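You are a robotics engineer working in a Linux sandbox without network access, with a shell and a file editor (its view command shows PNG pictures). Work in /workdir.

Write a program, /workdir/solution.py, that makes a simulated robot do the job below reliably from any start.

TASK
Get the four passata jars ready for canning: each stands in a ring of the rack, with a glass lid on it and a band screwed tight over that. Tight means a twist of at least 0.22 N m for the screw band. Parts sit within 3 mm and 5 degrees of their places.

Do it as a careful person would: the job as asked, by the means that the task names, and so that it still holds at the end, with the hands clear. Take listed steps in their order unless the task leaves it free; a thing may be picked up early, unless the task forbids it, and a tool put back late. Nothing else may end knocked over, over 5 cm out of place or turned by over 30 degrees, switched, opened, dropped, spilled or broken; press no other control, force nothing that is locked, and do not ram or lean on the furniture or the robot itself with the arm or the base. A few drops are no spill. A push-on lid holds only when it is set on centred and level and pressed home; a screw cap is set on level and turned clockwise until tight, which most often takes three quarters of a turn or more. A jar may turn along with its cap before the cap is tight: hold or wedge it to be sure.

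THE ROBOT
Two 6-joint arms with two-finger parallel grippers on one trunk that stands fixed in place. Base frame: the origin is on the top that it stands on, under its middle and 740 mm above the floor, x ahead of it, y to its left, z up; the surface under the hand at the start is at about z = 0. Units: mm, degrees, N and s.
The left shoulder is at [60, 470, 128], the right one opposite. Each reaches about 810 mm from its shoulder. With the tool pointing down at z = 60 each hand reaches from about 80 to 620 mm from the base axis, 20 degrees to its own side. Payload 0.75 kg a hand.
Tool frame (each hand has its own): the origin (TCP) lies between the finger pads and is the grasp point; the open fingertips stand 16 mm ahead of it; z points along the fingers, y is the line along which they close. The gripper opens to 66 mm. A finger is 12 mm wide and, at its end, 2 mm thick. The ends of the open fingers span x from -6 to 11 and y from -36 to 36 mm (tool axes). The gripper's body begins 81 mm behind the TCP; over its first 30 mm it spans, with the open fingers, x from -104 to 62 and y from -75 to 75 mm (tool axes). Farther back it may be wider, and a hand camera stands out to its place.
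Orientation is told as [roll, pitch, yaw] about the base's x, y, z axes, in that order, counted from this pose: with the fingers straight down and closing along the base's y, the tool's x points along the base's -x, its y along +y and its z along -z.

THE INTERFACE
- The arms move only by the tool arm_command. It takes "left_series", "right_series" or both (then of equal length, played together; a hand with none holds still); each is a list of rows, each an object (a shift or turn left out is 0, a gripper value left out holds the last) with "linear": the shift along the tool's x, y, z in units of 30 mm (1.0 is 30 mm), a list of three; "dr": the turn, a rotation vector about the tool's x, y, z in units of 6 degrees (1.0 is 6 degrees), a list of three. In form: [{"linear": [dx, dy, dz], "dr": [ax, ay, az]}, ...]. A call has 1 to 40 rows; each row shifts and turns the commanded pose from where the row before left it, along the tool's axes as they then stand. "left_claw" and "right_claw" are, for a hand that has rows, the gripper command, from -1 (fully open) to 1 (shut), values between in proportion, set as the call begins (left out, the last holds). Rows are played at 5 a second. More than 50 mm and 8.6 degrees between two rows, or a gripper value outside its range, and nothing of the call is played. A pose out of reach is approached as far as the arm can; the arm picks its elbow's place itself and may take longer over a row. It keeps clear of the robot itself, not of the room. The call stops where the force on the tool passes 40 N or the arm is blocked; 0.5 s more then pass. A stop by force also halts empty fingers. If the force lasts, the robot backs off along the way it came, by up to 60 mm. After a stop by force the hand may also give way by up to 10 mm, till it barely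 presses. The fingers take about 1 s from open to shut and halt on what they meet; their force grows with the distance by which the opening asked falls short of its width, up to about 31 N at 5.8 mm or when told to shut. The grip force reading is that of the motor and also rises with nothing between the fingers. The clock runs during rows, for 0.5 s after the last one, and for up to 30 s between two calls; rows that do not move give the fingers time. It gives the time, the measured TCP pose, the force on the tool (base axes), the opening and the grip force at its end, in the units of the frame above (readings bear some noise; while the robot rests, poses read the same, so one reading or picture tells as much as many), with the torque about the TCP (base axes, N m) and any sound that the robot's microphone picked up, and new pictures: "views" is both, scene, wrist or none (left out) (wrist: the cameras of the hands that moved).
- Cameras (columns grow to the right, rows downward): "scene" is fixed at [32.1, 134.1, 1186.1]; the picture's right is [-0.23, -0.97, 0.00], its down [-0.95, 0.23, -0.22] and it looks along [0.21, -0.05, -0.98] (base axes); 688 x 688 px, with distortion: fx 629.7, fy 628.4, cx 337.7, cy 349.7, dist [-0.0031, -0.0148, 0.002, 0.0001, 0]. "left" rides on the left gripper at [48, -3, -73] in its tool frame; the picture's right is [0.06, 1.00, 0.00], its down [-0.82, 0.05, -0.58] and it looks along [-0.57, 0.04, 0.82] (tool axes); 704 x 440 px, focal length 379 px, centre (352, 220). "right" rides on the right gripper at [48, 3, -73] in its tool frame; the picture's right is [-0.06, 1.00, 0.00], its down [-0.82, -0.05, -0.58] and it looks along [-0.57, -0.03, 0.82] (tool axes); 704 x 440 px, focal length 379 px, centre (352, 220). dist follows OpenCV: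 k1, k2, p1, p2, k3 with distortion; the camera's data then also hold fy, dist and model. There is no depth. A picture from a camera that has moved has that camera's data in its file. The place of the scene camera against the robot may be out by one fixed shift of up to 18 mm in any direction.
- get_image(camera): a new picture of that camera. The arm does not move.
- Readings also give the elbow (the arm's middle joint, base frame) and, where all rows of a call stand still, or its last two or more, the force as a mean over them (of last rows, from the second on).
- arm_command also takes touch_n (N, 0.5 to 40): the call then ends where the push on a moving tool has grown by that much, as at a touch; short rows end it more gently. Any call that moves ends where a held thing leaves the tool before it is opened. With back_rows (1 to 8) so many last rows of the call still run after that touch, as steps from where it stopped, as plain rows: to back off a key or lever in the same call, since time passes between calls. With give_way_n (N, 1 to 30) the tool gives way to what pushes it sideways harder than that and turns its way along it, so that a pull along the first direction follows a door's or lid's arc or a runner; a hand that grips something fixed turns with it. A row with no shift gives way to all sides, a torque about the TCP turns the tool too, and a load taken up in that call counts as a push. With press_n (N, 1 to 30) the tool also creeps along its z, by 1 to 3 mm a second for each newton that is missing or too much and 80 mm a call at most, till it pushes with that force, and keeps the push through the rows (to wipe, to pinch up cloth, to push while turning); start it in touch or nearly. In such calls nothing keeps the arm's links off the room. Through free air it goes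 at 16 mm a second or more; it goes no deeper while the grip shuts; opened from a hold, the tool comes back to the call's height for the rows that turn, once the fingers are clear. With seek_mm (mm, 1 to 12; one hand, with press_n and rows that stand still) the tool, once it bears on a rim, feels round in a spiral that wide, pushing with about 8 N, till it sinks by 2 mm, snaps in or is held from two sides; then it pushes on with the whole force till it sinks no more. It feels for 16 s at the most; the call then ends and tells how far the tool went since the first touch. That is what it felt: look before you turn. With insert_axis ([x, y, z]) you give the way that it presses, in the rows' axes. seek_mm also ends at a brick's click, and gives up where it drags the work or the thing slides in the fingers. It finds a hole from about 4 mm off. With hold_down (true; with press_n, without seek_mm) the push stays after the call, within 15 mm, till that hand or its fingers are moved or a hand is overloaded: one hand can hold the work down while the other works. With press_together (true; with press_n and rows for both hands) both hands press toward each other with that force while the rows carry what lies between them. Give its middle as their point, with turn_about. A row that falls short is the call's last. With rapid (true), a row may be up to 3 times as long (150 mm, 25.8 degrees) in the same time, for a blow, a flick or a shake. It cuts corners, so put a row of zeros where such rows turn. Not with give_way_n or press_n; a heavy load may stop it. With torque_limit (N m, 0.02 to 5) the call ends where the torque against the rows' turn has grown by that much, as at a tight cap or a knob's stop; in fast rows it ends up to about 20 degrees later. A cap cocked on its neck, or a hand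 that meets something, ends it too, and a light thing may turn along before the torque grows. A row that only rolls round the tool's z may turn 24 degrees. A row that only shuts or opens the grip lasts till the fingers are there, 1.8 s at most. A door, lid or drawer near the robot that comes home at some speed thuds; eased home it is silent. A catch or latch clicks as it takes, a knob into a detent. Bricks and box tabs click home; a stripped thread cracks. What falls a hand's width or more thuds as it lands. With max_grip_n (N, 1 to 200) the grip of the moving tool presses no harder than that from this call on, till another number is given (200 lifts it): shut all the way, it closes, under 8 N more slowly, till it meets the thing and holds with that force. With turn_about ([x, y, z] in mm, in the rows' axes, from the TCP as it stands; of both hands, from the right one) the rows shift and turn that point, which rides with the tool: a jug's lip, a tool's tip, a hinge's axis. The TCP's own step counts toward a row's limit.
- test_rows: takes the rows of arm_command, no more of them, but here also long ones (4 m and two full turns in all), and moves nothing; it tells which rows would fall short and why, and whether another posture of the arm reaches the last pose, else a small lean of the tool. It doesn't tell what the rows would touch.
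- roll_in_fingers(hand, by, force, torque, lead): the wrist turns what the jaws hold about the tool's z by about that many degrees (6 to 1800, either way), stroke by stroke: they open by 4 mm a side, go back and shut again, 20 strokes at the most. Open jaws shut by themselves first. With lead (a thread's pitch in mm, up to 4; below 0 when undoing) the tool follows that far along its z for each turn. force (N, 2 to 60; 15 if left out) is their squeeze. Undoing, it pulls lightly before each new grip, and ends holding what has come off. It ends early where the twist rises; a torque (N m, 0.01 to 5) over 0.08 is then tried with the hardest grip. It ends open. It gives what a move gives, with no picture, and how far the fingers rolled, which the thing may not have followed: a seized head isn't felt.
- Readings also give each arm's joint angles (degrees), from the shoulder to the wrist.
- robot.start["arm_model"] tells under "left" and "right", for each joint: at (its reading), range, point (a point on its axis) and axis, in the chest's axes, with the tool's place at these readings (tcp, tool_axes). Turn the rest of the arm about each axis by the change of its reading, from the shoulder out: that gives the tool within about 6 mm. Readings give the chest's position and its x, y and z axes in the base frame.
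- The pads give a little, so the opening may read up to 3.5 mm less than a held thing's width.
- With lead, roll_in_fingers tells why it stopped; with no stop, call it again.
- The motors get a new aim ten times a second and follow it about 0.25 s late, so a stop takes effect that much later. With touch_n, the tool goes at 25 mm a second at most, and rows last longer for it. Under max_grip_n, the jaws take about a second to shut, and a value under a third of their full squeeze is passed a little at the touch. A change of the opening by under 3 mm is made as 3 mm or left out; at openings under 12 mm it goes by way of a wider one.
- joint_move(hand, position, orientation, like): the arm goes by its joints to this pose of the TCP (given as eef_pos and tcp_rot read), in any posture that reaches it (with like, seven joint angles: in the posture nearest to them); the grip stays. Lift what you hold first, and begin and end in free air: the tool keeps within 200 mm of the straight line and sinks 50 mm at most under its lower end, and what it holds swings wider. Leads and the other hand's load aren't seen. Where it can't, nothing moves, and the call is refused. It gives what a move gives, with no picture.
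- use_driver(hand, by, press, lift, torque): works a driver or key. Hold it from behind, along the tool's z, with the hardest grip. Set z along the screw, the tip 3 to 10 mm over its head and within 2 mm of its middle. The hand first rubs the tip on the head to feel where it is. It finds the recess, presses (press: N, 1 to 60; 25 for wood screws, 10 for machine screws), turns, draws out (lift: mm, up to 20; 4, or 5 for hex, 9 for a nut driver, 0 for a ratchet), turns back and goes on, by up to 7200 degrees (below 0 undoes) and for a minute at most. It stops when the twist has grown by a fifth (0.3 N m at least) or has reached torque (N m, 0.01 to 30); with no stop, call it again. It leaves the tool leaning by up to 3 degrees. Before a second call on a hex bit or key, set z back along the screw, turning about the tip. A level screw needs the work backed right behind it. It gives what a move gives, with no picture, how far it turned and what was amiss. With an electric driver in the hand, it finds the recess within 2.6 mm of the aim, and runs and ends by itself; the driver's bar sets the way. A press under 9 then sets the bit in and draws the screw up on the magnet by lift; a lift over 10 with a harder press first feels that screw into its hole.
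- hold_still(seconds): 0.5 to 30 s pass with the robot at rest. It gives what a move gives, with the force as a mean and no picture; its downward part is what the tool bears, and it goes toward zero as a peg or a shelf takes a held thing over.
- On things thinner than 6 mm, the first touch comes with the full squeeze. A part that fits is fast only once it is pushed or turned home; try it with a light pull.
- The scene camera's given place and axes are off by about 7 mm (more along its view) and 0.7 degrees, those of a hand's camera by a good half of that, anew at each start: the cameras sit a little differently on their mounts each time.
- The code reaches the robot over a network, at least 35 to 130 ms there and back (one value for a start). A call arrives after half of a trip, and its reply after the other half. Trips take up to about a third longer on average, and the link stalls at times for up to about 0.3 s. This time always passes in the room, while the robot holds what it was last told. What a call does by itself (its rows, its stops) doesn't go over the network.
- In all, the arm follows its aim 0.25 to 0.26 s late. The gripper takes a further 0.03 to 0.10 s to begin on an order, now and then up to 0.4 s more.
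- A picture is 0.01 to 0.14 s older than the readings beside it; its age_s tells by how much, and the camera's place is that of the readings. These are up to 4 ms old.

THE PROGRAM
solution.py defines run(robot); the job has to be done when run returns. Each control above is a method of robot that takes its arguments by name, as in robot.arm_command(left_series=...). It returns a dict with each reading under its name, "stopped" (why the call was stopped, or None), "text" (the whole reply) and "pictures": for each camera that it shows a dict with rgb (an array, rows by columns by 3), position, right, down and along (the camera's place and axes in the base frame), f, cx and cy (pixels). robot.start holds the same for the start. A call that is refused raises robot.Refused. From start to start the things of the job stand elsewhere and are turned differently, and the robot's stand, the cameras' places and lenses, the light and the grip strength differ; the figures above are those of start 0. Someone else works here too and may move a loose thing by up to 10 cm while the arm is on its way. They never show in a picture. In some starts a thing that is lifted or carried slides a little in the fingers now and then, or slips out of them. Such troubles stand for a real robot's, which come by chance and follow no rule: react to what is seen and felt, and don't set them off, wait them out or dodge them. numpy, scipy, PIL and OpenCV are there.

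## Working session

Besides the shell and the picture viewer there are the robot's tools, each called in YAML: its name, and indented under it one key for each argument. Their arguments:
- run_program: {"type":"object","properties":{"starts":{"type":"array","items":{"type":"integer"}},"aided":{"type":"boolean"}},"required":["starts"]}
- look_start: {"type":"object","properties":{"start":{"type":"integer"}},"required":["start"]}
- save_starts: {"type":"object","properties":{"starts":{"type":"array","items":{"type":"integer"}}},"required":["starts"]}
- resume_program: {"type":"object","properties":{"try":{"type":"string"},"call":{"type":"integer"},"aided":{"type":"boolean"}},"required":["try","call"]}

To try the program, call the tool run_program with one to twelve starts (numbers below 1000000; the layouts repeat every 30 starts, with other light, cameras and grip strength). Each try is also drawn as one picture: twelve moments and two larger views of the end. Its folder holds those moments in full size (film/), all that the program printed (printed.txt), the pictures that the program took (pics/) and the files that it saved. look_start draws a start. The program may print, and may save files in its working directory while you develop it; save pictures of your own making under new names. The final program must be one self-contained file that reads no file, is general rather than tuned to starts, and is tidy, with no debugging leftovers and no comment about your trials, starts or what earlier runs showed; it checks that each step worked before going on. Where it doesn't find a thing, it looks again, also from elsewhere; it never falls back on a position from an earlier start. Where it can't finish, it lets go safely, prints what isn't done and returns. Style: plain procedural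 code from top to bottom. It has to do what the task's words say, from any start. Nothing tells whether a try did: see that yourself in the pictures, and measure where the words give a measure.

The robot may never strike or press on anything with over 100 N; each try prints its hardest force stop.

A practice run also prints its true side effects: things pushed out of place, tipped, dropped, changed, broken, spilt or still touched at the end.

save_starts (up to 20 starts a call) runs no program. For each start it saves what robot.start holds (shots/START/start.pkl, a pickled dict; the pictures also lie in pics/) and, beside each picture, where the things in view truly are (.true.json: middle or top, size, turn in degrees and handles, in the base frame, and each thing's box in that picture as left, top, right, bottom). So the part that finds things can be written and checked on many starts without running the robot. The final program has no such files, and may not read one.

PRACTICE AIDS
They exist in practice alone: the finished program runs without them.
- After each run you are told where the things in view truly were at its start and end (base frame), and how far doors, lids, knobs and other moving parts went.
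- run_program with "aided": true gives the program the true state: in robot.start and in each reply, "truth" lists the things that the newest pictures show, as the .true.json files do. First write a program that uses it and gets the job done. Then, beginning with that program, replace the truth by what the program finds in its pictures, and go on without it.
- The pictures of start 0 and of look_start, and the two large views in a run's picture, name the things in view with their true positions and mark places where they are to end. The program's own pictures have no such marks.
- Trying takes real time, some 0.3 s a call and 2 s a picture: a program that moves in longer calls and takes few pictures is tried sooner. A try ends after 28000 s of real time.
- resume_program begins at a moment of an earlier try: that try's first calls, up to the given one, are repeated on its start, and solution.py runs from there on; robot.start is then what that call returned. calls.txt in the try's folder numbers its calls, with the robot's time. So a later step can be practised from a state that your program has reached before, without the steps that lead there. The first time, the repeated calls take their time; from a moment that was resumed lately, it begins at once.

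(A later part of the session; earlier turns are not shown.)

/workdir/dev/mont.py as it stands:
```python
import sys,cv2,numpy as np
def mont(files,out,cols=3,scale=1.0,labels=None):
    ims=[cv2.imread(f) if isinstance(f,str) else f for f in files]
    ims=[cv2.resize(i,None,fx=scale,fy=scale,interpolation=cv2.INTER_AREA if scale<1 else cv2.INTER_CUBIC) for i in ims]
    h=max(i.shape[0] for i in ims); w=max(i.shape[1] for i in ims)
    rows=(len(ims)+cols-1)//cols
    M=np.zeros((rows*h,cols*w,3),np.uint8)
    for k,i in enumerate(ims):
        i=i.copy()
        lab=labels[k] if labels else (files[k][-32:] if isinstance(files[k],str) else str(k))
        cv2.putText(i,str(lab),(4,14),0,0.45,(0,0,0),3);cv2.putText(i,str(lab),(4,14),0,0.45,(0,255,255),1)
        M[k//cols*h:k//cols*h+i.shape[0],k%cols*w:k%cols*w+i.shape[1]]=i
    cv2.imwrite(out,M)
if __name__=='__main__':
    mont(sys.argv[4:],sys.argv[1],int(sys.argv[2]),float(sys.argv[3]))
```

```bash
cd /workdir; cat src/p5_space.py src/p6_survey.py
```

```text
# ---------------------------------------------------------------- keeping clear

def hand_outline(opening):
    """Points on the hull of a hand in its tool frame: fingers, slide, camera, motor and wrist."""
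    g = opening / 2
    corners = [((-4, 8), (g + 3,), (16,)), ((-11, 11), (g + 11,), (0,)), ((-18, 18), (g + 20,), (-20,)),
               ((-27, 27), (g + 28,), (-45,)), ((-22, 22), (40, 78), (-75, -102)), ((61,), (10,), (-75, -95)),
               ((-116, -80), (24,), (-97, -138)), ((-42, 25), (25,), (-100, -145)), ((-30, 30), (30,), (-190, -230))]
    return np.array([(x, side * y, z) for xs, ys, zs in corners for x in xs for y in ys for z in zs
                     for side in (-1, 1)], float)


def hand_points(arm, P, R):
    """The hull of the hand, and of what it holds, at a pose."""
    points = hand_outline(arm.opening)
    if arm.held is not None:
        rim = circle(PART_RADIUS, 8) @ levelled(FINGERS_DOWN, arm.held.axis)
        points = np.vstack([points, arm.held.top - arm.held.height * arm.held.axis + rim])
    return P + points @ R.T


def clearance(points, columns):
    """Least distance of points from upright cylinders, given as rows of x, y, radius and height."""
    aside = length(points[:, None, :2] - columns[:, :2]) - columns[:, 2]
    above = points[:, 2:] - columns[:, 3]
    return (np.hypot(np.maximum(aside, 0), np.maximum(above, 0)) + np.minimum(np.maximum(aside, above), 0)).min()


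def slope_columns(foot_points):
    """Cylinders that cover the leaflet, which leans back from its foot."""
    return [(x + back, y, 22, min(2.3 * back + 20, 270)) for x, y in foot_points for back in (22, 50, 80, 115, 155)]


def other_parts(table, part):
    """The parts that stand on the table, without this one and what lies on or under it."""
    return [p for p in table.parts if not p.lifted and (part is None or length((p.place - part.place)[:2]) > 20)]


def obstacles(table, but=None):
    """What the hands keep off: the robot's mast and bases, the leaflet, the rack and the parts."""
    columns = [(0, 0, 54, 45), (0, 0, 36, 110), (-25, 0, 32, 250), (-70, 0, 45, 900)]
    for y in (-470, 470):
        columns += [(60, y, 104, 12), (60, y, 68, 170)]
    if not table.surveyed:
        return np.array(columns + [(0, 0, 2000, 150)] + slope_columns((440, y) for y in range(-280, 420, 40)))
    columns += table.backdrop
    columns += [(*part.place[:2], PART_RADIUS, part.place[2]) for part in other_parts(table, but)]
    columns += [(*table.rack[:2], RACK_RADIUS + 5, 63)]
    return np.array(columns, float)


def path_clearance(arm, path, columns):
    return min(clearance(hand_points(arm, *tool_pose(arm, q)), columns) for q in path)


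def raised(arm, q, z):
    """The same pose of the tool at least this high, drawn in towards the shoulder as far as the reach asks."""
    P, R = tool_pose(arm, q)
    if P[2] >= z:
        return q
    for draw in np.arange(0, 0.5, 0.03):
        high = joints_for(arm, at_height(P + draw * (arm.shoulder - P), z), R)
        if high is not None:
            return high
    return q


def levelled(R, axis):
    """The nearest turn of the tool in which an axis that rides with it is upright."""
    return Rotation.align_vectors([UP], [R @ axis])[0].as_matrix() @ R


def kept_level(arm, q):
    """Joint positions near q in which what the hand holds stays upright."""
    P, R = tool_pose(arm, q)
    level = None if arm.held is None else joints_for(arm, P, levelled(R, arm.held.axis))
    return q if level is None or abs(level - q).max() > 1 else level


def travel(arm, goal, columns):
    """Goes to joint positions above the height of a jar, by the lowest way that keeps clear."""
    enough = min(22.0, path_clearance(arm, [arm.q, goal], columns) - 2)
    P, R = tool_pose(arm)
    lowest = BAND_ON + 18 + P[2] - hand_points(arm, P, R)[:, 2].min()
    near = length(tool_pose(arm, goal)[0] - P) < 30
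    ways = []
    for z in [0] * int(near) + list(np.arange(lowest, 400, 35)):
        corners = [arm.q, raised(arm, arm.q, z), raised(arm, goal, z), goal]
        legs = [joint_path(arm, a, b, 45 if arm.held is None else 30) for a, b in zip(corners, corners[1:]) if a is not b]
        path = [kept_level(arm, q) for leg in legs for q in leg][:-1] + [goal]
        ways.append((path_clearance(arm, path, columns), path))
        if ways[-1][0] >= enough:
            break
    move(arm, max(ways, key=lambda way: way[0])[1])


def pose_beside(arm, bearing, reach, z, roll=0.0, lean=0.0):
    """Joint positions with the tool at a bearing from the shoulder; bearings count towards the other arm."""
    P = at_height(arm.shoulder + about_z(arm.sign * bearing)[:, 0] * reach, z)
    return joints_for(arm, P, hand_axes(arm, P, arm.sign * roll, lean))


def resting_pose(arm):
    return pose_beside(arm, -15 * DEG, 230, 280)


def park(arm, table):
    if abs(arm.q - resting_pose(arm)).max() > 5 * DEG:
        travel(arm, resting_pose(arm), obstacles(table))


def poses_facing(arm, table, target):
    """Joint positions from which the hand's camera looks at a point, all round it and in all turns."""
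    columns = obstacles(table)
    sight = np.array([-np.sin(22 * DEG), 0, np.cos(22 * DEG)])
    poses = []
    for bearing in np.arange(0, 360, 30) * DEG:
        for slant, distance in ((8, 290), (24, 310), (38, 350), (48, 420)):
            ray = about_z(bearing) @ about_y(slant * DEG) @ -UP
            level = Rotation.align_vectors([ray], [FINGERS_DOWN @ sight])[0].as_matrix() @ FINGERS_DOWN
            for spin in np.arange(0, 360, 40) * DEG:
                R = turn_matrix(ray * spin) @ level
                P = target - ray * distance - R @ arm.lens
                q = joints_for(arm, P, R)
                if q is not None and abs(q[3]) < 45 * DEG and q[4] > 20 * DEG and q[2] > 35 * DEG \
                        and clearance(hand_points(arm, P, R), columns) > 25:
                    poses.append(q)
    return poses


def joint_distance(a, b):
    return length((a - b) * [3, 2, 2, 2, 2, 0.6])


def views_of(arm, table, target, count):
    """Yields pictures of a point: the first from near the present pose, the others from as far apart as can be."""
    poses, visited = poses_facing(arm, table, target), []
    while poses and len(visited) < count:
        novelty = [min(joint_distance(q, v) for v in visited) if visited else -joint_distance(q, arm.q) for q in poses]
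        visited.append(poses.pop(int(np.argmax(novelty))))
        travel(arm, visited[-1], obstacles(table))
        yield hand_view(arm)


# ---------------------------------------------------------------- calibration

def sighting_miss(arm, q, seen, rack, yaw):
    """How far a sighting of the rack differs from what the arm's model gives, in units of its accuracy."""
    position, axes = camera_pose(arm, q)
    turn = turn_vector(axes @ seen.axes @ about_z(-yaw))
    return np.r_[(position + axes @ seen.middle - rack) / 0.3, np.r_[turn[:2], wrapped(turn[2], np.pi / 2)] / (0.08 * DEG)]


def fit_arms(arms, table, sightings):
    """Fits the errors of both arms and the place of the rack to the sightings. Returns each one's miss."""
    def misses(values):
        for arm, error in zip(arms, values[3:].reshape(len(arms), -1)):
            arm.error = error * ERROR_SPREAD
        table.rack, table.yaw = at_height(values, 0), values[2] * DEG
        return np.concatenate([sighting_miss(*s, table.rack, table.yaw) for s in sightings] + [values[3:]])

    start = np.concatenate([table.rack[:2], [table.yaw / DEG]] + [arm.error / ERROR_SPREAD for arm in arms])
    fit = least_squares(misses, start, max_nfev=12)
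    return length(misses(fit.x)[:6 * len(sightings)].reshape(-1, 6))


def find_rack(arms, table):
    """Looks over the table until the rack's holes are seen."""
    for bearing in (55, 35, 75):
        for arm in arms:
            travel(arm, pose_beside(arm, bearing * DEG, 330, 280), obstacles(table))
            view = hand_view(arm)
            for near in rack_candidates(view):
                seen = see_rack(view, near, 0.0)
                if seen is not None:
                    axes = view.axes @ seen.axes
                    table.rack = at_height(view.position + view.axes @ seen.middle, 0)
                    table.yaw = np.arctan2(axes[1, 0], axes[0, 0])
                    return arm
            park(arm, table)
    raise Trouble('the rack was not found')


def sight_rack(arm, table):
    """Seven sightings of the rack from differing poses."""
    sightings = []
    for view in views_of(arm, table, table.rack, 11):
        seen = see_rack(view, table.rack, table.yaw)
        if seen is not None:
            sightings.append((arm, arm.q, seen))
        if len(sightings) == 7:
            break
    park(arm, table)
    return sightings


def calibrate(arms, table):
    """Finds how each arm and its camera differ from their readings, and where the rack stands."""
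    for _ in range(3):
        first = find_rack(arms, table)
        sightings = [s for arm in sorted(arms, key=lambda a: a is not first) for s in sight_rack(arm, table)]
        while all(sum(s[0] is arm for s in sightings) >= 5 for arm in arms):
            misses = fit_arms(arms, table, sightings)
            if misses.max() < 6:
                return
            del sightings[int(np.argmax(misses))]
        for arm in arms:
            arm.error = np.zeros(len(ERROR_SPREAD))
    raise Trouble('the arms could not be calibrated on the rack')


# ---------------------------------------------------------------- the survey

TABLE_LOW, TABLE_HIGH = np.array([-120.0, -750]), np.array([700.0, 750])


def sweep(arm, table, shift):
    """Pictures of all the table that the arm reaches, from two arcs round its shoulder."""
    outer = [pose_beside(arm, (b + shift) * DEG, 400, 400, 150 * DEG, -25 * DEG) for b in range(96, -31, -21)]
    inner = [pose_beside(arm, (b + shift) * DEG, 200, 330) for b in range(-95, 102, 28)]
    views = []
    for q in inner + outer:
        if q is not None and path_clearance(arm, [q], obstacles(table)) > 20:
            travel(arm, q, obstacles(table))
            views.append(hand_view(arm))
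    park(arm, table)
    return views


def covered_share(views, grid):
    """For points on a level plane, how far the pictures agree that something bright lies there."""
    bright, bare = np.zeros((2, *grid.shape[:2]))
    for view in views:
        pixels, steep = project(view, grid), length((grid - view.position)[..., :2]) < 1.3 * view.position[2]
        bright += steep * sample(plate_likeness(view), pixels)
        bare += steep * sample(table_likeness(colours(view)), pixels)
    return bright / (bright + 3 * bare + 0.3)


def find_backdrop(views, table):
    """Cylinders that cover the leaflet behind the rack."""
    grid = plane_grid((380, -430), (660, 430), 0, 4)
    paper = (covered_share(views, grid) > 0.6) & (length(grid - table.rack) > RACK_RADIUS + 12)
    paper = cv2.morphologyEx(paper.astype(np.uint8), cv2.MORPH_OPEN, np.ones((13, 15), np.uint8))
    return slope_columns(grid[paper[:, j].argmax(), j, :2] for j in range(0, grid.shape[1], 5) if paper[:, j].any())


def survey(arms, table):
    """Finds the jars, lids and bands and what stands in the way."""
    views = []
    for shift in (0, 10, -7):
        for arm in arms:
            views += sweep(arm, table, shift)
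        table.backdrop = find_backdrop(views, table)
        taken = np.array(table.backdrop + [(*table.rack[:2], RACK_RADIUS, 60)])
        found = [part for part in spot_parts(views, TABLE_LOW, TABLE_HIGH) if clearance(part.place[None], taken) > 5]
        table.parts = [part for kind in SIZES for part in [p for p in found if p.kind == kind][:4]]
        if len(table.parts) == 12 and min(part.score for part in table.parts) > 0.6:
            break
    table.surveyed = True
```

```bash
cd /workdir; cat src/p7_carry.py
```

```text
# ---------------------------------------------------------------- finding a part again

def floor_of(part):
    """The height at which the topmost piece of a part stands."""
    return part.place[2] - SIZES[part.kind].height


def measure(view, part):
    """Corrects the place of a part from a close picture. Returns its fit, or None where it isn't there."""
    spotted = spot_parts([view], part.place[:2] - 60, part.place[:2] + 60, floor_of(part), 2.0)
    guesses = [s.place for s in spotted if s.kind == part.kind and length(s.place - part.place) < 25]
    fit = fit_part(view, SIZES[part.kind].edges, [part.place] + guesses[:1])
    if fit.share < 0.55 or abs(fit.top[2] - part.place[2]) > 9:
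        return None
    part.place = fit.top
    return fit


def recognise(table, part, views, low, high):
    """Where these pictures agree that a lost part stands, apart from the known ones; None if nowhere."""
    known = np.array(table.backdrop + [(0, 0, 60, 200)] + [(*p.place[:2], 35, 200) for p in other_parts(table, part)])
    for kind, floor in ((part.kind, floor_of(part)), (part.kind if part.stage == 'loose' else 'jar', 0)):
        for found in spot_parts(views, low, high, floor):
            if found.kind == kind and found.score > 1.1 and clearance(found.place[None], known) > 0:
                return found.place if part.stage == 'loose' else at_height(found.place, part.place[2])
    return None


def find_again(arms, table, part):
    """Looks for a part that is not where it was: round that place from several sides, then all over the table."""
    nearest = min(arms, key=lambda arm: length(arm.shoulder - part.place))
    views, place = [], None
    for view in views_of(nearest, table, at_height(part.place, part.place[2] / 2 + 30), 6):
        views.append(view)
        if len(views) >= 3:
            place = recognise(table, part, views, part.place[:2] - 200, part.place[:2] + 200)
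        if place is not None:
            break
    park(nearest, table)
    for shift in (5, -4):
        if place is None:
            views += [view for arm in arms for view in sweep(arm, table, shift)]
            place = recognise(table, part, views, TABLE_LOW, TABLE_HIGH)
    if place is None:
        table.parts = [p for p in table.parts if p is not part]
    else:
        part.place = place


# ---------------------------------------------------------------- planning grips

LEANS = np.array([0, 8, -8, 16, -16, 24, -24, 32]) * DEG

# Where the fingers take a part: its width there, how far under its top, and how far ahead of the TCP.
HOLDS = {'jar': SimpleNamespace(width=46.0, under=8.0, ahead=5.0),
         'body': SimpleNamespace(width=55.0, under=46.0, ahead=5.0),
         'lid': SimpleNamespace(width=44.0, under=5.5, ahead=10.5),
         'band': SimpleNamespace(width=52.0, under=10.0, ahead=8.0)}


def hold_for(part):
    """How a part is carried: a jar whose lid or band is still loose goes by its body."""
    return HOLDS['body' if part.stage in ('lidded', 'banded') else part.kind]


def grip_point(hold, top, R):
    """Where the TCP stands when the hand, turned so, has a part with this top between its fingers."""
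    return top - hold.under * UP - R @ [1, 0, hold.ahead + 8 * abs(R[2, 0])]


def look_point(top, R):
    """Where the TCP stands for a close look at a part."""
    return top + R @ [6, 0, -50]


def side_points(top, R):
    """Where the TCP stands for a look, past what it holds, at the place where that is to go."""
    return [top + R @ [8, side, -68] for side in (85, -85)]


def reaches(arm, P, R):
    """Whether a pose is in reach with some way to spare."""
    q = joints_for(arm, P, R)
    return q is not None and 29 * DEG < q[2] < 162 * DEG and q[4] > 15 * DEG and abs(q[5]) < 160 * DEG


def stance(arm, hold, top, lean, columns, rise, placing=False):
    """The best turn of the hand for having a part at a place, and how much room it leaves; None if there is none."""
    options = []
    for roll in np.arange(-150, 151, 15) * DEG:
        R = hand_axes(arm, top, roll, lean)
        P = grip_point(hold, top, R)
        looks = side_points(top, R) if placing else [look_point(top, R)]
        if reaches(arm, P, R) and reaches(arm, P + rise * UP, R) and any(reaches(arm, p, R) for p in looks):
            room = clearance(np.vstack([p + hand_outline(66) @ R.T for p in (P, P + rise * UP)]), columns)
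            options.append(SimpleNamespace(axes=R, room=room, merit=min(room, 22) - abs(roll)))
    return max(options, key=lambda option: option.merit, default=None)


def plan_carry(arms, table, part, top, rise, onto=None):
    """The arm, and the turns of its hand at both ends, that bring a part's top to a place; None if none does."""
    plans = []
    for lean in LEANS:
        for arm in arms:
            if all(plan.merit < 22 - 25 * abs(lean) for plan in plans):
                take = stance(arm, hold_for(part), part.place, lean, obstacles(table, part), 25)
                put = take and stance(arm, hold_for(part), top, lean, obstacles(table, onto or part), rise, True)
                if put and min(take.room, put.room) > 4:
                    plans.append(SimpleNamespace(arm=arm, part=part, top=top, take=take.axes, put=put.axes,
                                                 merit=min(take.merit, put.merit) - 25 * abs(lean)))
    return max(plans, key=lambda plan: plan.merit, default=None)


def free_spots(table, part):
    """Places on the table where a part could stand, and the room round each."""
    spots = plane_grid((40, -440), (470, 440), 0, 15).reshape(-1, 3)
    columns = np.vstack([obstacles(table, part)] + table.taken)
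    room = (length(spots[:, None, :2] - columns[:, :2]) - columns[:, 2]).min(axis=1) - PART_RADIUS
    return spots[room > 12], room[room > 12]


# ---------------------------------------------------------------- taking and putting down

def go_to(arm, table, P, R):
    goal = joints_for(arm, P, R)
    if goal is None:
        raise Trouble('the %s arm cannot reach %s' % (arm.name, np.round(P)))
    travel(arm, goal, obstacles(table))


def look_at(arm, part):
    """Measures a part from where the hand is."""
    fit = measure(hand_view(arm), part)
    if fit is None:
        raise Trouble('a %s is not where it was' % part.kind, part)
    return fit


def approach(arms, arm, table, part, R):
    """Brings a hand over a part, with the other hand out of the way, and measures the part."""
    park(arms[arm is arms[0]], table)
    go_to(arm, table, look_point(part.place, R), R)
    return look_at(arm, part)


def grip(arm, part, hold, R):
    """Closes the fingers on the part under the hand, after a last look, and makes sure that they have it."""
    step_to(arm, part.place - 20 * R[:, 2], R)
    look_at(arm, part)
    settle(arm, grip_point(hold, part.place, R), R, 1.2, 8)
    set_fingers(arm, 0)
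    if abs(arm.gap - hold.width) > 3.5:
        let_go(arm)
        raise Trouble('the fingers missed a %s' % part.kind, part)
    P, R = tool_pose(arm)
    arm.held = SimpleNamespace(part=part, hold=hold, width=arm.gap, top=R.T @ (part.place - P) * [1, 0, 1],
                               axis=R.T @ UP, height=SIZES[part.kind].height if part.stage == 'loose' else part.place[2])


def lift(arm, by):
    arm.held.part.lifted = True
    arm.load = 0.0 if arm.held.part.stage == 'loose' else 3.0
    move(arm, line_path(arm, tool_pose(arm)[0] + by * UP, speed=10))


def let_go(arm):
    """Takes the push off, opens the fingers and draws the hand back clear of the part."""
    P, R = tool_pose(arm)
    back = 30
    if arm.held is not None:
        arm.held.part.place, arm.held.part.lifted = P + R @ arm.held.top, False
        back = max(back, 26 - arm.held.top[2])
    arm.held, arm.load = None, 0.0
    move(arm, [arm.q])
    set_fingers(arm, 66)
    move(arm, line_path(arm, P - back * R[:, 2], R, 12))


def take(arms, table, plan):
    approach(arms, plan.arm, table, plan.part, plan.take)
    grip(plan.arm, plan.part, hold_for(plan.part), plan.take)
    lift(plan.arm, 25)


def check_hold(arm, view):
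    """Measures how the held part lies in the fingers, since it may have slid."""
    held, (P, R) = arm.held, tool_pose(arm)
    if arm.gap < held.width - 8:
        raise Trouble('a %s slipped out of the fingers' % held.part.kind)
    guesses = [P + R @ held.top - slide * UP for slide in (0, 5, 10)]
    fit = fit_part(view, SIZES[held.part.kind].held_edges, guesses, R @ held.axis)
    if fit.share > 0.55:
        tilt = R.T @ fit.axis * [1, 0, 1]
        held.top, held.axis = R.T @ (fit.top - P), tilt / length(tilt)


def held_pose(arm, top, R):
    """The pose of the tool, turned about as R, that has the held part upright with its top at a place."""
    R = levelled(R, arm.held.axis)
    return top - R @ arm.held.top, R


def look_past(arm, table, top, R):
    """Yields pictures of the place where the held part is to go, from either side of it."""
    R = levelled(R, arm.held.axis)
    for point in sorted(side_points(top, R), key=lambda p: length(p - tool_pose(arm)[0])):
        if joints_for(arm, point, R) is not None and clearance(hand_points(arm, point, R), obstacles(table)) > 5:
            go_to(arm, table, point, R)
            view = hand_view(arm)
            check_hold(arm, view)
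            yield view


def lower(arm, top, R, rise):
    """Lowers the held part from a height until it bears on something. Returns how far over the place it stands."""
    move(arm, line_path(arm, *held_pose(arm, top + (rise + 40) * UP, R)))
    step_to(arm, *held_pose(arm, top + (rise + 21) * UP, R))
    check_hold(arm, hand_view(arm))
    P, R = held_pose(arm, top, R)
    step_to(arm, P + (rise + 14) * UP, R, 4)
    for height in (rise + 7, rise):
        step_to(arm, P + height * UP, speed=4)
    for height in np.linspace(rise, -6, int(rise / 14) + 2)[1:]:
        move(arm, line_path(arm, P + height * UP, speed=4))
        if tool_pose(arm)[0][2] > P[2] + height + 7:
            break
    return tool_pose(arm)[0][2] - P[2]


def put_on_table(arm, table, spot, R):
    """Stands the held part on the table, where the spot is seen to be bare."""
    top = at_height(spot, arm.held.height)
    for view in look_past(arm, table, top, R):
        if any(p.score > 0.6 and length(p.place[:2] - spot[:2]) < 54 for p in spot_parts([view], spot[:2] - 90, spot[:2] + 90)):
            table.taken.append((*spot[:2], 60, 0))
            raise Trouble('something stands on the spot')
        break
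    if lower(arm, top, R, 24) > 8:
        table.taken.append((*spot[:2], 60, 0))
        raise Trouble('something lies on the spot')
    let_go(arm)
```

```bash
cd /workdir; cat src/p8_job.py src/p9_run.py; cat dev/harness.py
```

```text
# ---------------------------------------------------------------- the job

STROKE = 280 * DEG
TIGHT_TWIST = 0.42


def turning_axes(arm, top):
    """The hand upright, wound back for a whole clockwise stroke."""
    return hand_axes(arm, top, -STROKE / 2)


def screwing_arm(arms, table, jar, spot):
    """The arm that can screw a band down on a jar at this spot, or None."""
    arm, top = min(arms, key=lambda arm: length(arm.shoulder - spot)), at_height(spot, BAND_DOWN)
    turns = [hand_axes(arm, top, roll) for roll in np.linspace(-STROKE / 2, STROKE / 2, 15)]
    swept = np.vstack([top + hand_outline(66) @ R.T for R in turns])
    fits = all(reaches(arm, top + z * UP, turns[0]) for z in (0, 65)) and clearance(swept, obstacles(table, jar)) > 14
    return arm if fits else None


def plan_meeting(arms, table, jar, spot):
    """Where a jar from this spot can hang in one hand while the other takes its body from the side, or None."""
    upper = min(arms, key=lambda arm: length(arm.shoulder - spot))
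    holder, columns = arms[upper is arms[0]], obstacles(table, jar)
    for height in range(45, 190, 20):
        for draw in (0, 0.1, 0.2):
            top = at_height(spot + draw * (upper.shoulder - spot), BAND_DOWN + height)
            if not reaches(upper, top, turning_axes(upper, top)) \
                    or clearance(at_height(top, height) + circle(PART_RADIUS, 8), columns) < 18:
                continue
            for swing in np.array([0, 12, -12, 24, -24]) * DEG:
                R = hand_axes(holder, top, swing, 95 * DEG)
                path = [joints_for(holder, top + R @ [0, 0, -back] - 61 * UP, R) for back in (150, 100, 50, 0)]
                if all(q is not None and q[4] < -25 * DEG and q[2] > 35 * DEG for q in path) \
                        and path_clearance(holder, path, columns) > 22:
                    return SimpleNamespace(upper=upper, holder=holder, top=top, axes=R, waiting=path[0])
    return None


def loose_plan(arms, table, jar, spot, kind):
    """The best plan for bringing a loose lid or band onto a jar at this spot, or None."""
    top = at_height(spot, LID_ON if kind == 'lid' else BAND_ON)
    loose = [part for part in table.parts if part.kind == kind and part.stage == 'loose']
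    plans = (plan_carry(arms, table, part, top, 70, jar) for part in sorted(loose, key=lambda p: length(p.place - top)))
    return next((plan for plan in plans if plan), None)


def workable(arms, table, jar, spot):
    """Whether all that is left to do to a jar can be done with it standing at this spot."""
    wanted = {'open': ('lid', 'band'), 'placed': ('lid', 'band'), 'lidded': ('band',)}.get(jar.stage, ())
    return screwing_arm(arms, table, jar, spot) and plan_meeting(arms, table, jar, spot) \
        and all(loose_plan(arms, table, jar, spot, kind) for kind in wanted)


def bring_to_station(arms, table, jar):
    """Carries a jar to a free spot between the arms."""
    spots, room = free_spots(table, jar)
    reach = np.sort([length((spots - arm.shoulder)[:, :2]) for arm in arms], axis=0)
    cost = reach[1] + 2 * np.maximum(reach[0] - 490, 0) - 2 * np.minimum(room, 45)
    for spot in spots[np.argsort(cost)][:150]:
        plan = workable(arms, table, jar, spot) and plan_carry(arms, table, jar, at_height(spot, jar.place[2]), 65)
        if plan:
            take(arms, table, plan)
            put_on_table(plan.arm, table, spot, plan.put)
            jar.stage = 'placed' if jar.stage == 'open' else jar.stage
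            return
    raise Trouble('there is no spot to work on a jar')


def put_on(arms, table, jar, kind):
    """Lays a lid or a band on a jar and checks how it sits."""
    plan = loose_plan(arms, table, jar, jar.place, kind)
    if plan is None:
        raise Trouble('no %s can be brought to a jar' % kind)
    arm, part = plan.arm, plan.part
    take(arms, table, plan)
    for _ in range(3):
        if not any(measure(view, jar) for view in look_past(arm, table, at_height(jar.place, plan.top[2]), plan.put)):
            raise Trouble('a jar is not where it was', jar)
        top = jar.place + (LID_ON - SIZES['jar'].height if kind == 'lid' else BAND_ON - LID_ON) * UP
        if -3.5 < lower(arm, top, plan.put, 14 if kind == 'lid' else 22) < 6.5:
            break
        lift(arm, 45)
    else:
        raise Trouble('a %s does not go on its jar' % kind, jar)
    let_go(arm)
    part.place = top
    fit = approach(arms, arm, table, part, plan.put)
    if length(fit.top[:2] - top[:2]) > 5 or abs(fit.top[2] - top[2]) > 3 or length(fit.axis[:2]) > 4 * DEG:
        raise Trouble('a %s sits askew' % kind)
    table.parts = [p for p in table.parts if p is not part]
    jar.kind, jar.stage, jar.place = kind, 'lidded' if kind == 'lid' else 'banded', part.place


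def turned_path(arm, angle, sink=0.0):
    """Turns the tool clockwise about the upright axis of what it holds."""
    P, R = tool_pose(arm)
    top = P + R @ arm.held.top
    turns = [(about_z(-t * angle), t * sink) for t in np.linspace(0, 1, int(abs(angle) / (8 * DEG)) + 2)[1:]]
    path = [joints_for(arm, top + turn @ (P - top) - down * UP, turn @ R) for turn, down in turns]
    if any(q is None for q in path):
        raise Trouble('the %s wrist cannot turn further' % arm.name)
    return path


def screw_down(arms, table, jar):
    """Turns the band in whole strokes until it has sunk onto the lid, or the jar only turns along."""
    arm = screwing_arm(arms, table, jar, jar.place)
    for stroke in range(5):
        R = turning_axes(arm, jar.place)
        approach(arms, arm, table, jar, R)
        if stroke >= 3 and jar.place[2] < BAND_DOWN + 2.5:
            break
        grip(arm, jar, HOLDS['band'], R)
        arm.load = -8.0
        move(arm, [arm.q])
        move(arm, turned_path(arm, STROKE, 1.5))
        let_go(arm)
    jar.stage = 'screwed'


def twist_tight(arm):
    """Turns on in small steps until the twist is high enough. Returns whether it got there."""
    goal, twist = arm.q.copy(), 0.0
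    while goal[5] < 150 * DEG:
        goal[5] += (1.5 if twist > 0.16 else 4) * DEG
        move(arm, [goal])
        twist = arm.torque[2]
        if twist > TIGHT_TWIST:
            return True
    return False


def raised_hand_pose(arm):
    """The resting pose with the wrist bent upwards, from which the hand is brought in level."""
    return resting_pose(arm) * [1, 1, 1, 1, 0, 1] + [0, 0, 0, 0, -30 * DEG, 0]


def round_hand(arm, table):
    """The obstacles, with a column round this arm's hand."""
    return np.vstack([obstacles(table), (*tool_pose(arm)[0][:2], 120, 600)])


def withdraw_holder(holder, upper, table):
    """Opens the level hand, draws it back from the jar and returns it to its resting pose."""
    set_fingers(holder, 66)
    P, R = tool_pose(holder)
    back = 150 - (tool_pose(upper)[0] - P) @ R[:, 2]
    if back > 10:
        move(holder, line_path(holder, P - back * R[:, 2], R, 20))
    travel(holder, raised_hand_pose(holder), round_hand(upper, table))
    swing_to(holder, resting_pose(holder))


def tighten(arms, table, jar):
    """One hand lifts the jar by its band, the other holds its body, and the band is twisted tight."""
    meeting = plan_meeting(arms, table, jar, jar.place)
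    upper, holder, R = meeting.upper, meeting.holder, turning_axes(meeting.upper, jar.place)
    approach(arms, upper, table, jar, R)
    grip(upper, jar, HOLDS['band'], R)
    spot = jar.place
    swing_to(holder, raised_hand_pose(holder))
    travel(holder, meeting.waiting, round_hand(upper, table))
    lift(upper, meeting.top[2] - spot[2])
    settle(upper, *held_pose(upper, meeting.top, R))
    check_hold(upper, hand_view(upper))
    P, hanging = tool_pose(upper)
    body = P + hanging @ (upper.held.top - 61 * upper.held.axis)
    step_to(holder, body - 50 * meeting.axes[:, 2], meeting.axes, 20)
    settle(holder, body - 4 * meeting.axes[:, 2], meeting.axes)
    set_fingers(holder, 0)
    if abs(holder.gap - HOLDS['body'].width) > 3.5:
        raise Trouble('the holding hand missed a jar')
    if not twist_tight(upper):
        raise Trouble('a band did not get tight')
    jar.stage = 'tight'
    move(upper, [upper.q])
    withdraw_holder(holder, upper, table)
    lower(upper, at_height(spot, BAND_DOWN), tool_pose(upper)[1], 24)
    let_go(upper)


# ---------------------------------------------------------------- filling the rack

def ring_top(table, ring):
    return at_height(table.rack + about_z(table.yaw) @ RING_PLACES[ring], PLATE_TOP + BAND_DOWN)


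def racked_jars(table):
    return [part for part in table.parts if part.stage == 'racked']


def stands_in_ring(view, table, jar):
    """Whether a picture from afar shows that a jar is still in its ring."""
    jar.place = ring_top(table, jar.ring)
    fit = fit_part(view, BAND_EDGES, [jar.place])
    return fit.share > 0.5 and length(fit.top - jar.place) < 10


def rack_stays(view, table):
    """Whether the holes that a picture shows lie where the rack is thought to be."""
    index = (hole_centres(view, table.rack) - table.rack) @ about_z(table.yaw)[:, :2] / HOLE_PITCH
    fitting = (length(wrapped(index - 0.5, 1)) * HOLE_PITCH < 3) & (length(index) * HOLE_PITCH < RACK_RADIUS)
    return fitting.sum() >= max(4, 0.6 * len(index))


def follow_rack(view, table):
    """Keeps the rack's place up to date, since it may be pushed. Returns whether the picture shows where it is."""
    for near in [table.rack] + rack_candidates(view):
        seen = see_rack(view, near, table.yaw)
        if seen is not None:
            axes, rack = view.axes @ seen.axes, at_height(view.position + view.axes @ seen.middle, 0)
            turn = wrapped(np.arctan2(axes[1, 0], axes[0, 0]) - table.yaw, np.pi / 2)
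            if length(rack - table.rack) + 65 * abs(turn) > 3:
                table.rack, table.yaw = rack, table.yaw + turn
            return True
    return rack_stays(view, table)


def check_rack(arms, table):
    """Looks at the rack and the jars in it again. A jar that is not in its ring has to be put back."""
    arm, other = sorted(arms, key=lambda arm: length(arm.shoulder - table.rack))
    park(other, table)
    unseen = racked_jars(table)
    for view in views_of(arm, table, table.rack + 15 * len(unseen) * UP, 6):
        if follow_rack(view, table):
            unseen = [jar for jar in unseen if not stands_in_ring(view, table, jar)]
            if not unseen:
                return
    for jar in unseen:
        jar.stage, jar.ring = 'tight', None
    raise Trouble('the rack or a jar in it is not where it was', *unseen)


def stand_in_ring(arms, table, jar):
    """Carries a closed jar into the free ring that is hardest to reach."""
    def reach(ring):
        return min(length(ring_top(table, ring) - arm.shoulder) for arm in arms)

    check_rack(arms, table)
    free = sorted(set(range(4)) - {part.ring for part in table.parts}, key=reach, reverse=True)
    plans = ((ring, plan_carry(arms, table, jar, ring_top(table, ring), 120)) for ring in free)
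    ring, plan = next(((ring, plan) for ring, plan in plans if plan), (None, None))
    if plan is None:
        raise Trouble('no free ring can be reached')
    arm = plan.arm
    take(arms, table, plan)
    top = ring_top(table, ring)
    go_to(arm, table, *held_pose(arm, top + 120 * UP, plan.put))
    if not rack_stays(hand_view(arm), table):
        if not any(rack_stays(view, table) for view in look_past(arm, table, top + 55 * UP, plan.put)):
            raise Trouble('the rack is not where it was')
        go_to(arm, table, *held_pose(arm, top + 120 * UP, plan.put))
    for aside in [np.zeros(3), *circle(3, 5)]:
        if abs(lower(arm, top + aside, plan.put, 42)) < 4:
            break
    else:
        raise Trouble('a jar does not go into its ring')
    let_go(arm)
    approach(arms, arm, table, jar, plan.put)
    if length(jar.place - top) > 4.5:
        raise Trouble('a jar does not stand in its ring')
    jar.stage, jar.ring = 'racked', ring


# ---------------------------------------------------------------- after a step that went wrong

def put_back(arm, table):
    """Stands what a hand carries where it came from, or else on a free spot nearby."""
    held = arm.held
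    spots, room = free_spots(table, held.part)
    cost = length(spots - at_height(held.part.place, 0)) - 3 * np.minimum(room, 50)
    home = [held.part.place] if held.part.place[2] < held.height + 3 else []
    for spot in home + list(spots[np.argsort(cost)]):
        taken = table.taken and clearance(at_height(spot, 0)[None], np.array(table.taken)) <= 0
        put = not taken and stance(arm, held.hold, at_height(spot, held.height), -np.arcsin(held.axis[0]),
                                   obstacles(table), 65, True)
        if put and put.room > 4:
            put_on_table(arm, table, spot, put.axes)
            return
    raise Trouble('there is no spot to put a %s down' % held.part.kind)


def empty_hand(arm, table, lost):
    """Lets go of what a hand holds, safely. A part that has slipped out of it is added to the lost ones."""
    held = arm.held
    set_fingers(arm, 66 if held is None else 0)
    if held is not None and arm.gap < held.width - 8:
        held.part.place, held.part.lifted = at_height(tool_pose(arm)[0], held.height), False
        lost.append(held.part)
        arm.held, arm.load = None, 0.0
        set_fingers(arm, 66)
    elif held is not None and held.part.lifted:
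        put_back(arm, table)
    elif held is not None:
        let_go(arm)


def recover(arms, table, lost):
    """Brings both hands back to rest, empty, and looks for the lost parts. Returns whether that worked."""
    for _ in range(4):
        try:
            for arm, other in (arms, arms[::-1]):
                if arm.q[4] < 0:
                    withdraw_holder(arm, other, table)
            for arm in sorted(arms, key=lambda arm: arm.held is not None):
                empty_hand(arm, table, lost)
                park(arm, table)
            while lost:
                find_again(arms, table, lost[-1])
                lost.pop()
            return True
        except (Trouble, arms[0].robot.Refused) as trouble:
            print('While clearing the hands:', trouble.args[0])
    return False


# ---------------------------------------------------------------- the whole job

NEEDS = {'open': 'has no lid', 'placed': 'has no lid', 'lidded': 'has no band', 'banded': 'has a loose band',
         'screwed': 'has a band that is not tight', 'tight': 'is closed but not in the rack'}


def next_jar(table):
    """The jar to go on with: one that is begun, else the nearest to the middle; troublesome ones last."""
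    jars = [part for part in table.parts if part.stage in NEEDS and part.setbacks < 6]
    return min(jars, key=lambda jar: (jar.setbacks // 3, jar.stage == 'open', length(jar.place[:2] - (150, 0))),
               default=None)


def advance(arms, table, jar):
    """Does the next step for a jar."""
    if jar.stage == 'tight':
        stand_in_ring(arms, table, jar)
    elif jar.stage == 'open' or not workable(arms, table, jar, jar.place):
        bring_to_station(arms, table, jar)
    elif jar.stage in ('placed', 'lidded'):
        put_on(arms, table, jar, 'lid' if jar.stage == 'placed' else 'band')
    elif jar.stage == 'banded':
        screw_down(arms, table, jar)
    else:
        tighten(arms, table, jar)


def run(robot):
    arms = [new_arm(robot, name) for name in ('left', 'right')]
    table = SimpleNamespace(surveyed=False, parts=[], backdrop=[], taken=[], rack=None, yaw=0.0)
    checked, troubles, lost = False, 0, []
    while not checked and troubles < 25 and recover(arms, table, lost):
        try:
            if not table.surveyed:
                calibrate(arms, table)
                survey(arms, table)
            while (jar := next_jar(table)) is not None:
                jar.setbacks += 1
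                advance(arms, table, jar)
                jar.setbacks -= 1
            check_rack(arms, table)
            checked = recover(arms, table, [])
        except (Trouble, robot.Refused) as trouble:
            print('Setback:', trouble.args[0])
            lost, troubles = list(trouble.args[1:]), troubles + 1
    jars = [part for part in table.parts if part.stage != 'loose']
    print('%d of 4 jars stand closed in the rack.' % len(racked_jars(table)))
    for jar in jars:
        if jar.stage in NEEDS:
            print('Not done: a jar', NEEDS[jar.stage])
    if len(jars) < 4:
        print('Not done: %d of the jars could not be found' % (4 - len(jars)))


# ================= dev harness
import pickle, time, traceback, sys
np.set_printoptions(precision=2,suppress=True,linewidth=170)
LOG=[]; ARMS=[]; DEV=SimpleNamespace(tag='',truth=[],time=0,last=None,n=0)
def note(**kw): LOG[-1].update(kw)
class Spy:
    def __init__(s,robot): s._r=robot; s.start=robot.start; s.Refused=robot.Refused; s._keep('start',{},robot.start)
    def _keep(s,name,kw,r):
        d={k:v for k,v in r.items() if k!='pictures'}
        d['pictures']={c:{a:(cv2.imencode('.png',b[...,::-1])[1] if a=='rgb' else b) for a,b in p.items()} for c,p in (r.get('pictures') or {}).items()}
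        f=sys._getframe(2); st=[]
        while f and len(st)<9: st.append(f.f_code.co_name); f=f.f_back
        d.update(call=name,n=DEV.n,kw={k:v for k,v in kw.items() if 'series' not in k},hand=kw.get('hand') or kw.get('camera') or ('left' if 'left_series' in kw else 'right'),tag=DEV.tag,stack=st,
                 arms={a.name:dict(q=a.q.copy(),error=a.error.copy(),lens=a.lens,lens_axes=a.lens_axes,bias=a.bias.copy(),load=a.load,held=a.held and a.held.part.kind,opening=a.opening) for a in ARMS})
        LOG.append(d); DEV.n+=1
        if r.get('truth'): DEV.truth=r['truth']
        if 'time' in r: DEV.time=r['time']
        if name!='get_image': DEV.last=r
        if r.get('stopped'): print('  STOP t',DEV.time,'call',DEV.n-1,st[:6],r['stopped'][:160])
        if 'out of reach' in r.get('text',''): print('  REACH t',DEV.time,'call',DEV.n-1,st[2:7],[l[-110:] for l in r['text'].split('\n') if 'out of reach' in l])
        snd=[l for l in r.get('text','').split('\n') if 'sound' in l.lower() or 'microphone' in l.lower()]
        if snd: print('  SOUND t',DEV.time,snd)
    def __getattr__(s,name):
        def call(**kw):
            r=getattr(s._r,name)(**kw); s._keep(name,kw,r); return r
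        return call
_new_arm=new_arm
def new_arm(robot,name):
    a=_new_arm(robot,name); ARMS.append(a); return a
_follow=follow
def follow(arm,path,**o):
    q0=arm.q.copy(); ok=_follow(arm,path,**o)
    prev=np.array([q0]+list(path)); d=np.diff(prev,axis=0); lead=np.zeros(6)
    for x in d: lead=np.where(abs(x)>1e-4,np.clip(x/5e-4,-1,1),lead)
    note(goal=path[-1],q=arm.q.copy(),lead=lead,dq=path[-1]-q0,tau=joint_loads(arm,path[-1])); return ok
def guarded(fn):
    def run(robot):
        try: fn(Spy(robot))
        except BaseException: traceback.print_exc(file=sys.stdout)
        finally: pickle.dump(LOG,open('log.pkl','wb'))
    return run
def truth_near(p,r=45,kinds=('jar','lid','band')):
    return [t for t in DEV.truth if any(k in t['name'] for k in kinds) and length(np.array(t['centre'][:2])-p[:2])<r]
def tstr(T): return ' | '.join('%s %s y%d t%d %s'%(t['name'].split()[-1],[int(v) for v in t['centre']],t['yaw'],t['tilt'],[int(v) for v in t['foot_top_z']]) for t in T)
```

```bash
cd /workdir; cat dev/lib.py; cat dev/show.py; ls dev runs; ls runs/020_start15 runs/020_start15/pics | head -30; nproc; free -g
```

```text
import glob,pickle,json,sys,time
exec(''.join(open(f).read() for f in sorted(glob.glob('/workdir/src/p*.py'))))
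np.set_printoptions(precision=2,suppress=True,linewidth=170)
sys.path.insert(0,'/workdir/dev')
from mont import mont
from lay import things as true_things
def shot(s): return pickle.load(open(f'/workdir/shots/{s}/start.pkl','rb'))
def load(run):
    L=pickle.load(open(glob.glob(f'/workdir/runs/{run}*/log.pkl')[0],'rb'))
    for d in L:
        for c,p in d.get('pictures',{}).items(): p['rgb']=cv2.imdecode(p['rgb'],1)[...,::-1].copy()
    return L
def pview(p): return new_view(p,np.array(p['position'],float),picture_axes(p))
def mkarm(h,d,err=None):
    s=1 if h=='right' else -1; a=d['arms'][h]
    return SimpleNamespace(name=h,sign=s,shoulder=np.array([60.,-470*s,128]),q=a['q'],error=a['error'] if err is None else err,lens=a['lens'],lens_axes=a['lens_axes'],load=0,bias=np.zeros(6),opening=a.get('opening',66),held=None)
def views(run,tags=None):
    L=pickle.load(open(glob.glob(f'/workdir/runs/{run}*/log.pkl')[0],'rb')); out=[]
    for d in L:
        if d['call']=='get_image' and d['hand']!='scene' and (tags is None or d['tag'] in tags):
            h=d['hand']; a=mkarm(h,d,L[-1]['arms'][h]['error']); p=dict(d['pictures'][h]); p['rgb']=cv2.imdecode(p['rgb'],1)[...,::-1].copy()
            v=new_view(p,*camera_pose(a)); v.arm=a; v.d=d; out.append(v)
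    return out
def bgr(v): return v.rgb[...,::-1].astype(np.uint8).copy()
def all_truth(V):
    T=[]
    for v in V:
        for t in v.d.get('truth',[]):
            if not any(length(np.array(t['centre'])-u['centre'])<5 for u in T): T.append(t)
    return T
def rigid(A,B):
    a,b=A.mean(0),B.mean(0); H=(A-a).T@(B-b); th=np.arctan2(H[0,1]-H[1,0],H[0,0]+H[1,1]); R=about_z(th)[:2,:2]
    return R,b-R@a,th
import sys; sys.path.insert(0,'/workdir/dev')
from lib import *
def show(run,ns,cols=3,scale=.66,V=None,out='/tmp/m.png'):
    V=V or views(run); ims=[]
    for v in V:
        if v.d['n'] in ns:
            im=cv2.resize(bgr(v),None,fx=scale,fy=scale,interpolation=cv2.INTER_AREA); cv2.putText(im,'%d %s %s'%(v.d['n'],v.arm.name[0],v.d['stack'][1]),(5,18),0,.55,(0,255,0),2); ims.append(im)
    while len(ims)%cols: ims.append(ims[0]*0)
    cv2.imwrite(out,np.vstack([np.hstack(ims[i:i+cols]) for i in range(0,len(ims),cols)]))
def calls(run,a,b):
    L=pickle.load(open(glob.glob(f'/workdir/runs/{run}*/log.pkl')[0],'rb'))
    for d in L[a:b]:
        h=d['hand']; A=mkarm(h,d); P=tool_pose(A,d.get('q'))[0]
        st=[s for s in d['stack'] if s not in('play','follow','move','g','run','<module>','advance','<genexpr>','hand_view')][:3]
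        print(d['n'],h[0],'PIC' if d['call']=='get_image' else '',*st,P.round(1),'' if 'goal' not in d else 'miss%s'%(P-tool_pose(A,d['goal'])[0]).round(1),'' if d['call']=='get_image' else 'F%s g%s'%(d[h+'_contact_force'],d[h+'_finger_gap']))
if __name__=='__main__':
    if sys.argv[2]=='c': calls(sys.argv[1],int(sys.argv[3]),int(sys.argv[4]))
    else: show(sys.argv[1],[int(x) for x in sys.argv[2:]])
dev:
base0.py
build.sh
bundle.py
bundle2.py
cal1.pkl
cal1.py
cal2.py
cal3.py
cal4.py
calib.pkl
cover.py
g1.py
grid.py
harness.py
hull.npy
hull.py
lay.py
lib.py
mk.sh
mont.py
mot0.py
off4.py
parts.pkl
plan.py
polar.py
pr.sh
res.py
settle.py
show.py
t1.py
t2.py
t3.py
t4.py
t5.py
t6.py
t7.py
t8.py
t9.py
tail.py
util.py
why.py

runs:
003_start0
004_start15
004_start2
004_start4
004_start9
005_start4
006_start4
007_start4
008_start4
009_start4
010_start4
011_start4
012_start4
013_start14
013_start9
014_start1
014_start10
014_start12
014_start20
014_start3
014_start5
014_start7
014_start8
015_start13
016_start6
017_start11
017_start15
017_start17
017_start19
017_start22
017_start24
018_start23
019_start9
020_start15
020_start19
020_start24
runs/020_start15:
calls.txt
film
film.png
log.pkl
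pics
printed.txt
solution.py

runs/020_start15/pics:
000_left.json
000_left.png
000_right.json
000_right.png
000_scene.json
000_scene.png
010_left.json
010_left.png
013_left.json
013_left.png
016_left.json
016_left.png
018_left.json
018_left.png
022_left.json
022_left.png
025_left.json
025_left.png
029_left.json
029_left.png
2
               total        used        free      shared  buff/cache   available
Mem:               3           0           3           0           0           3
Swap:              0           0           0
```

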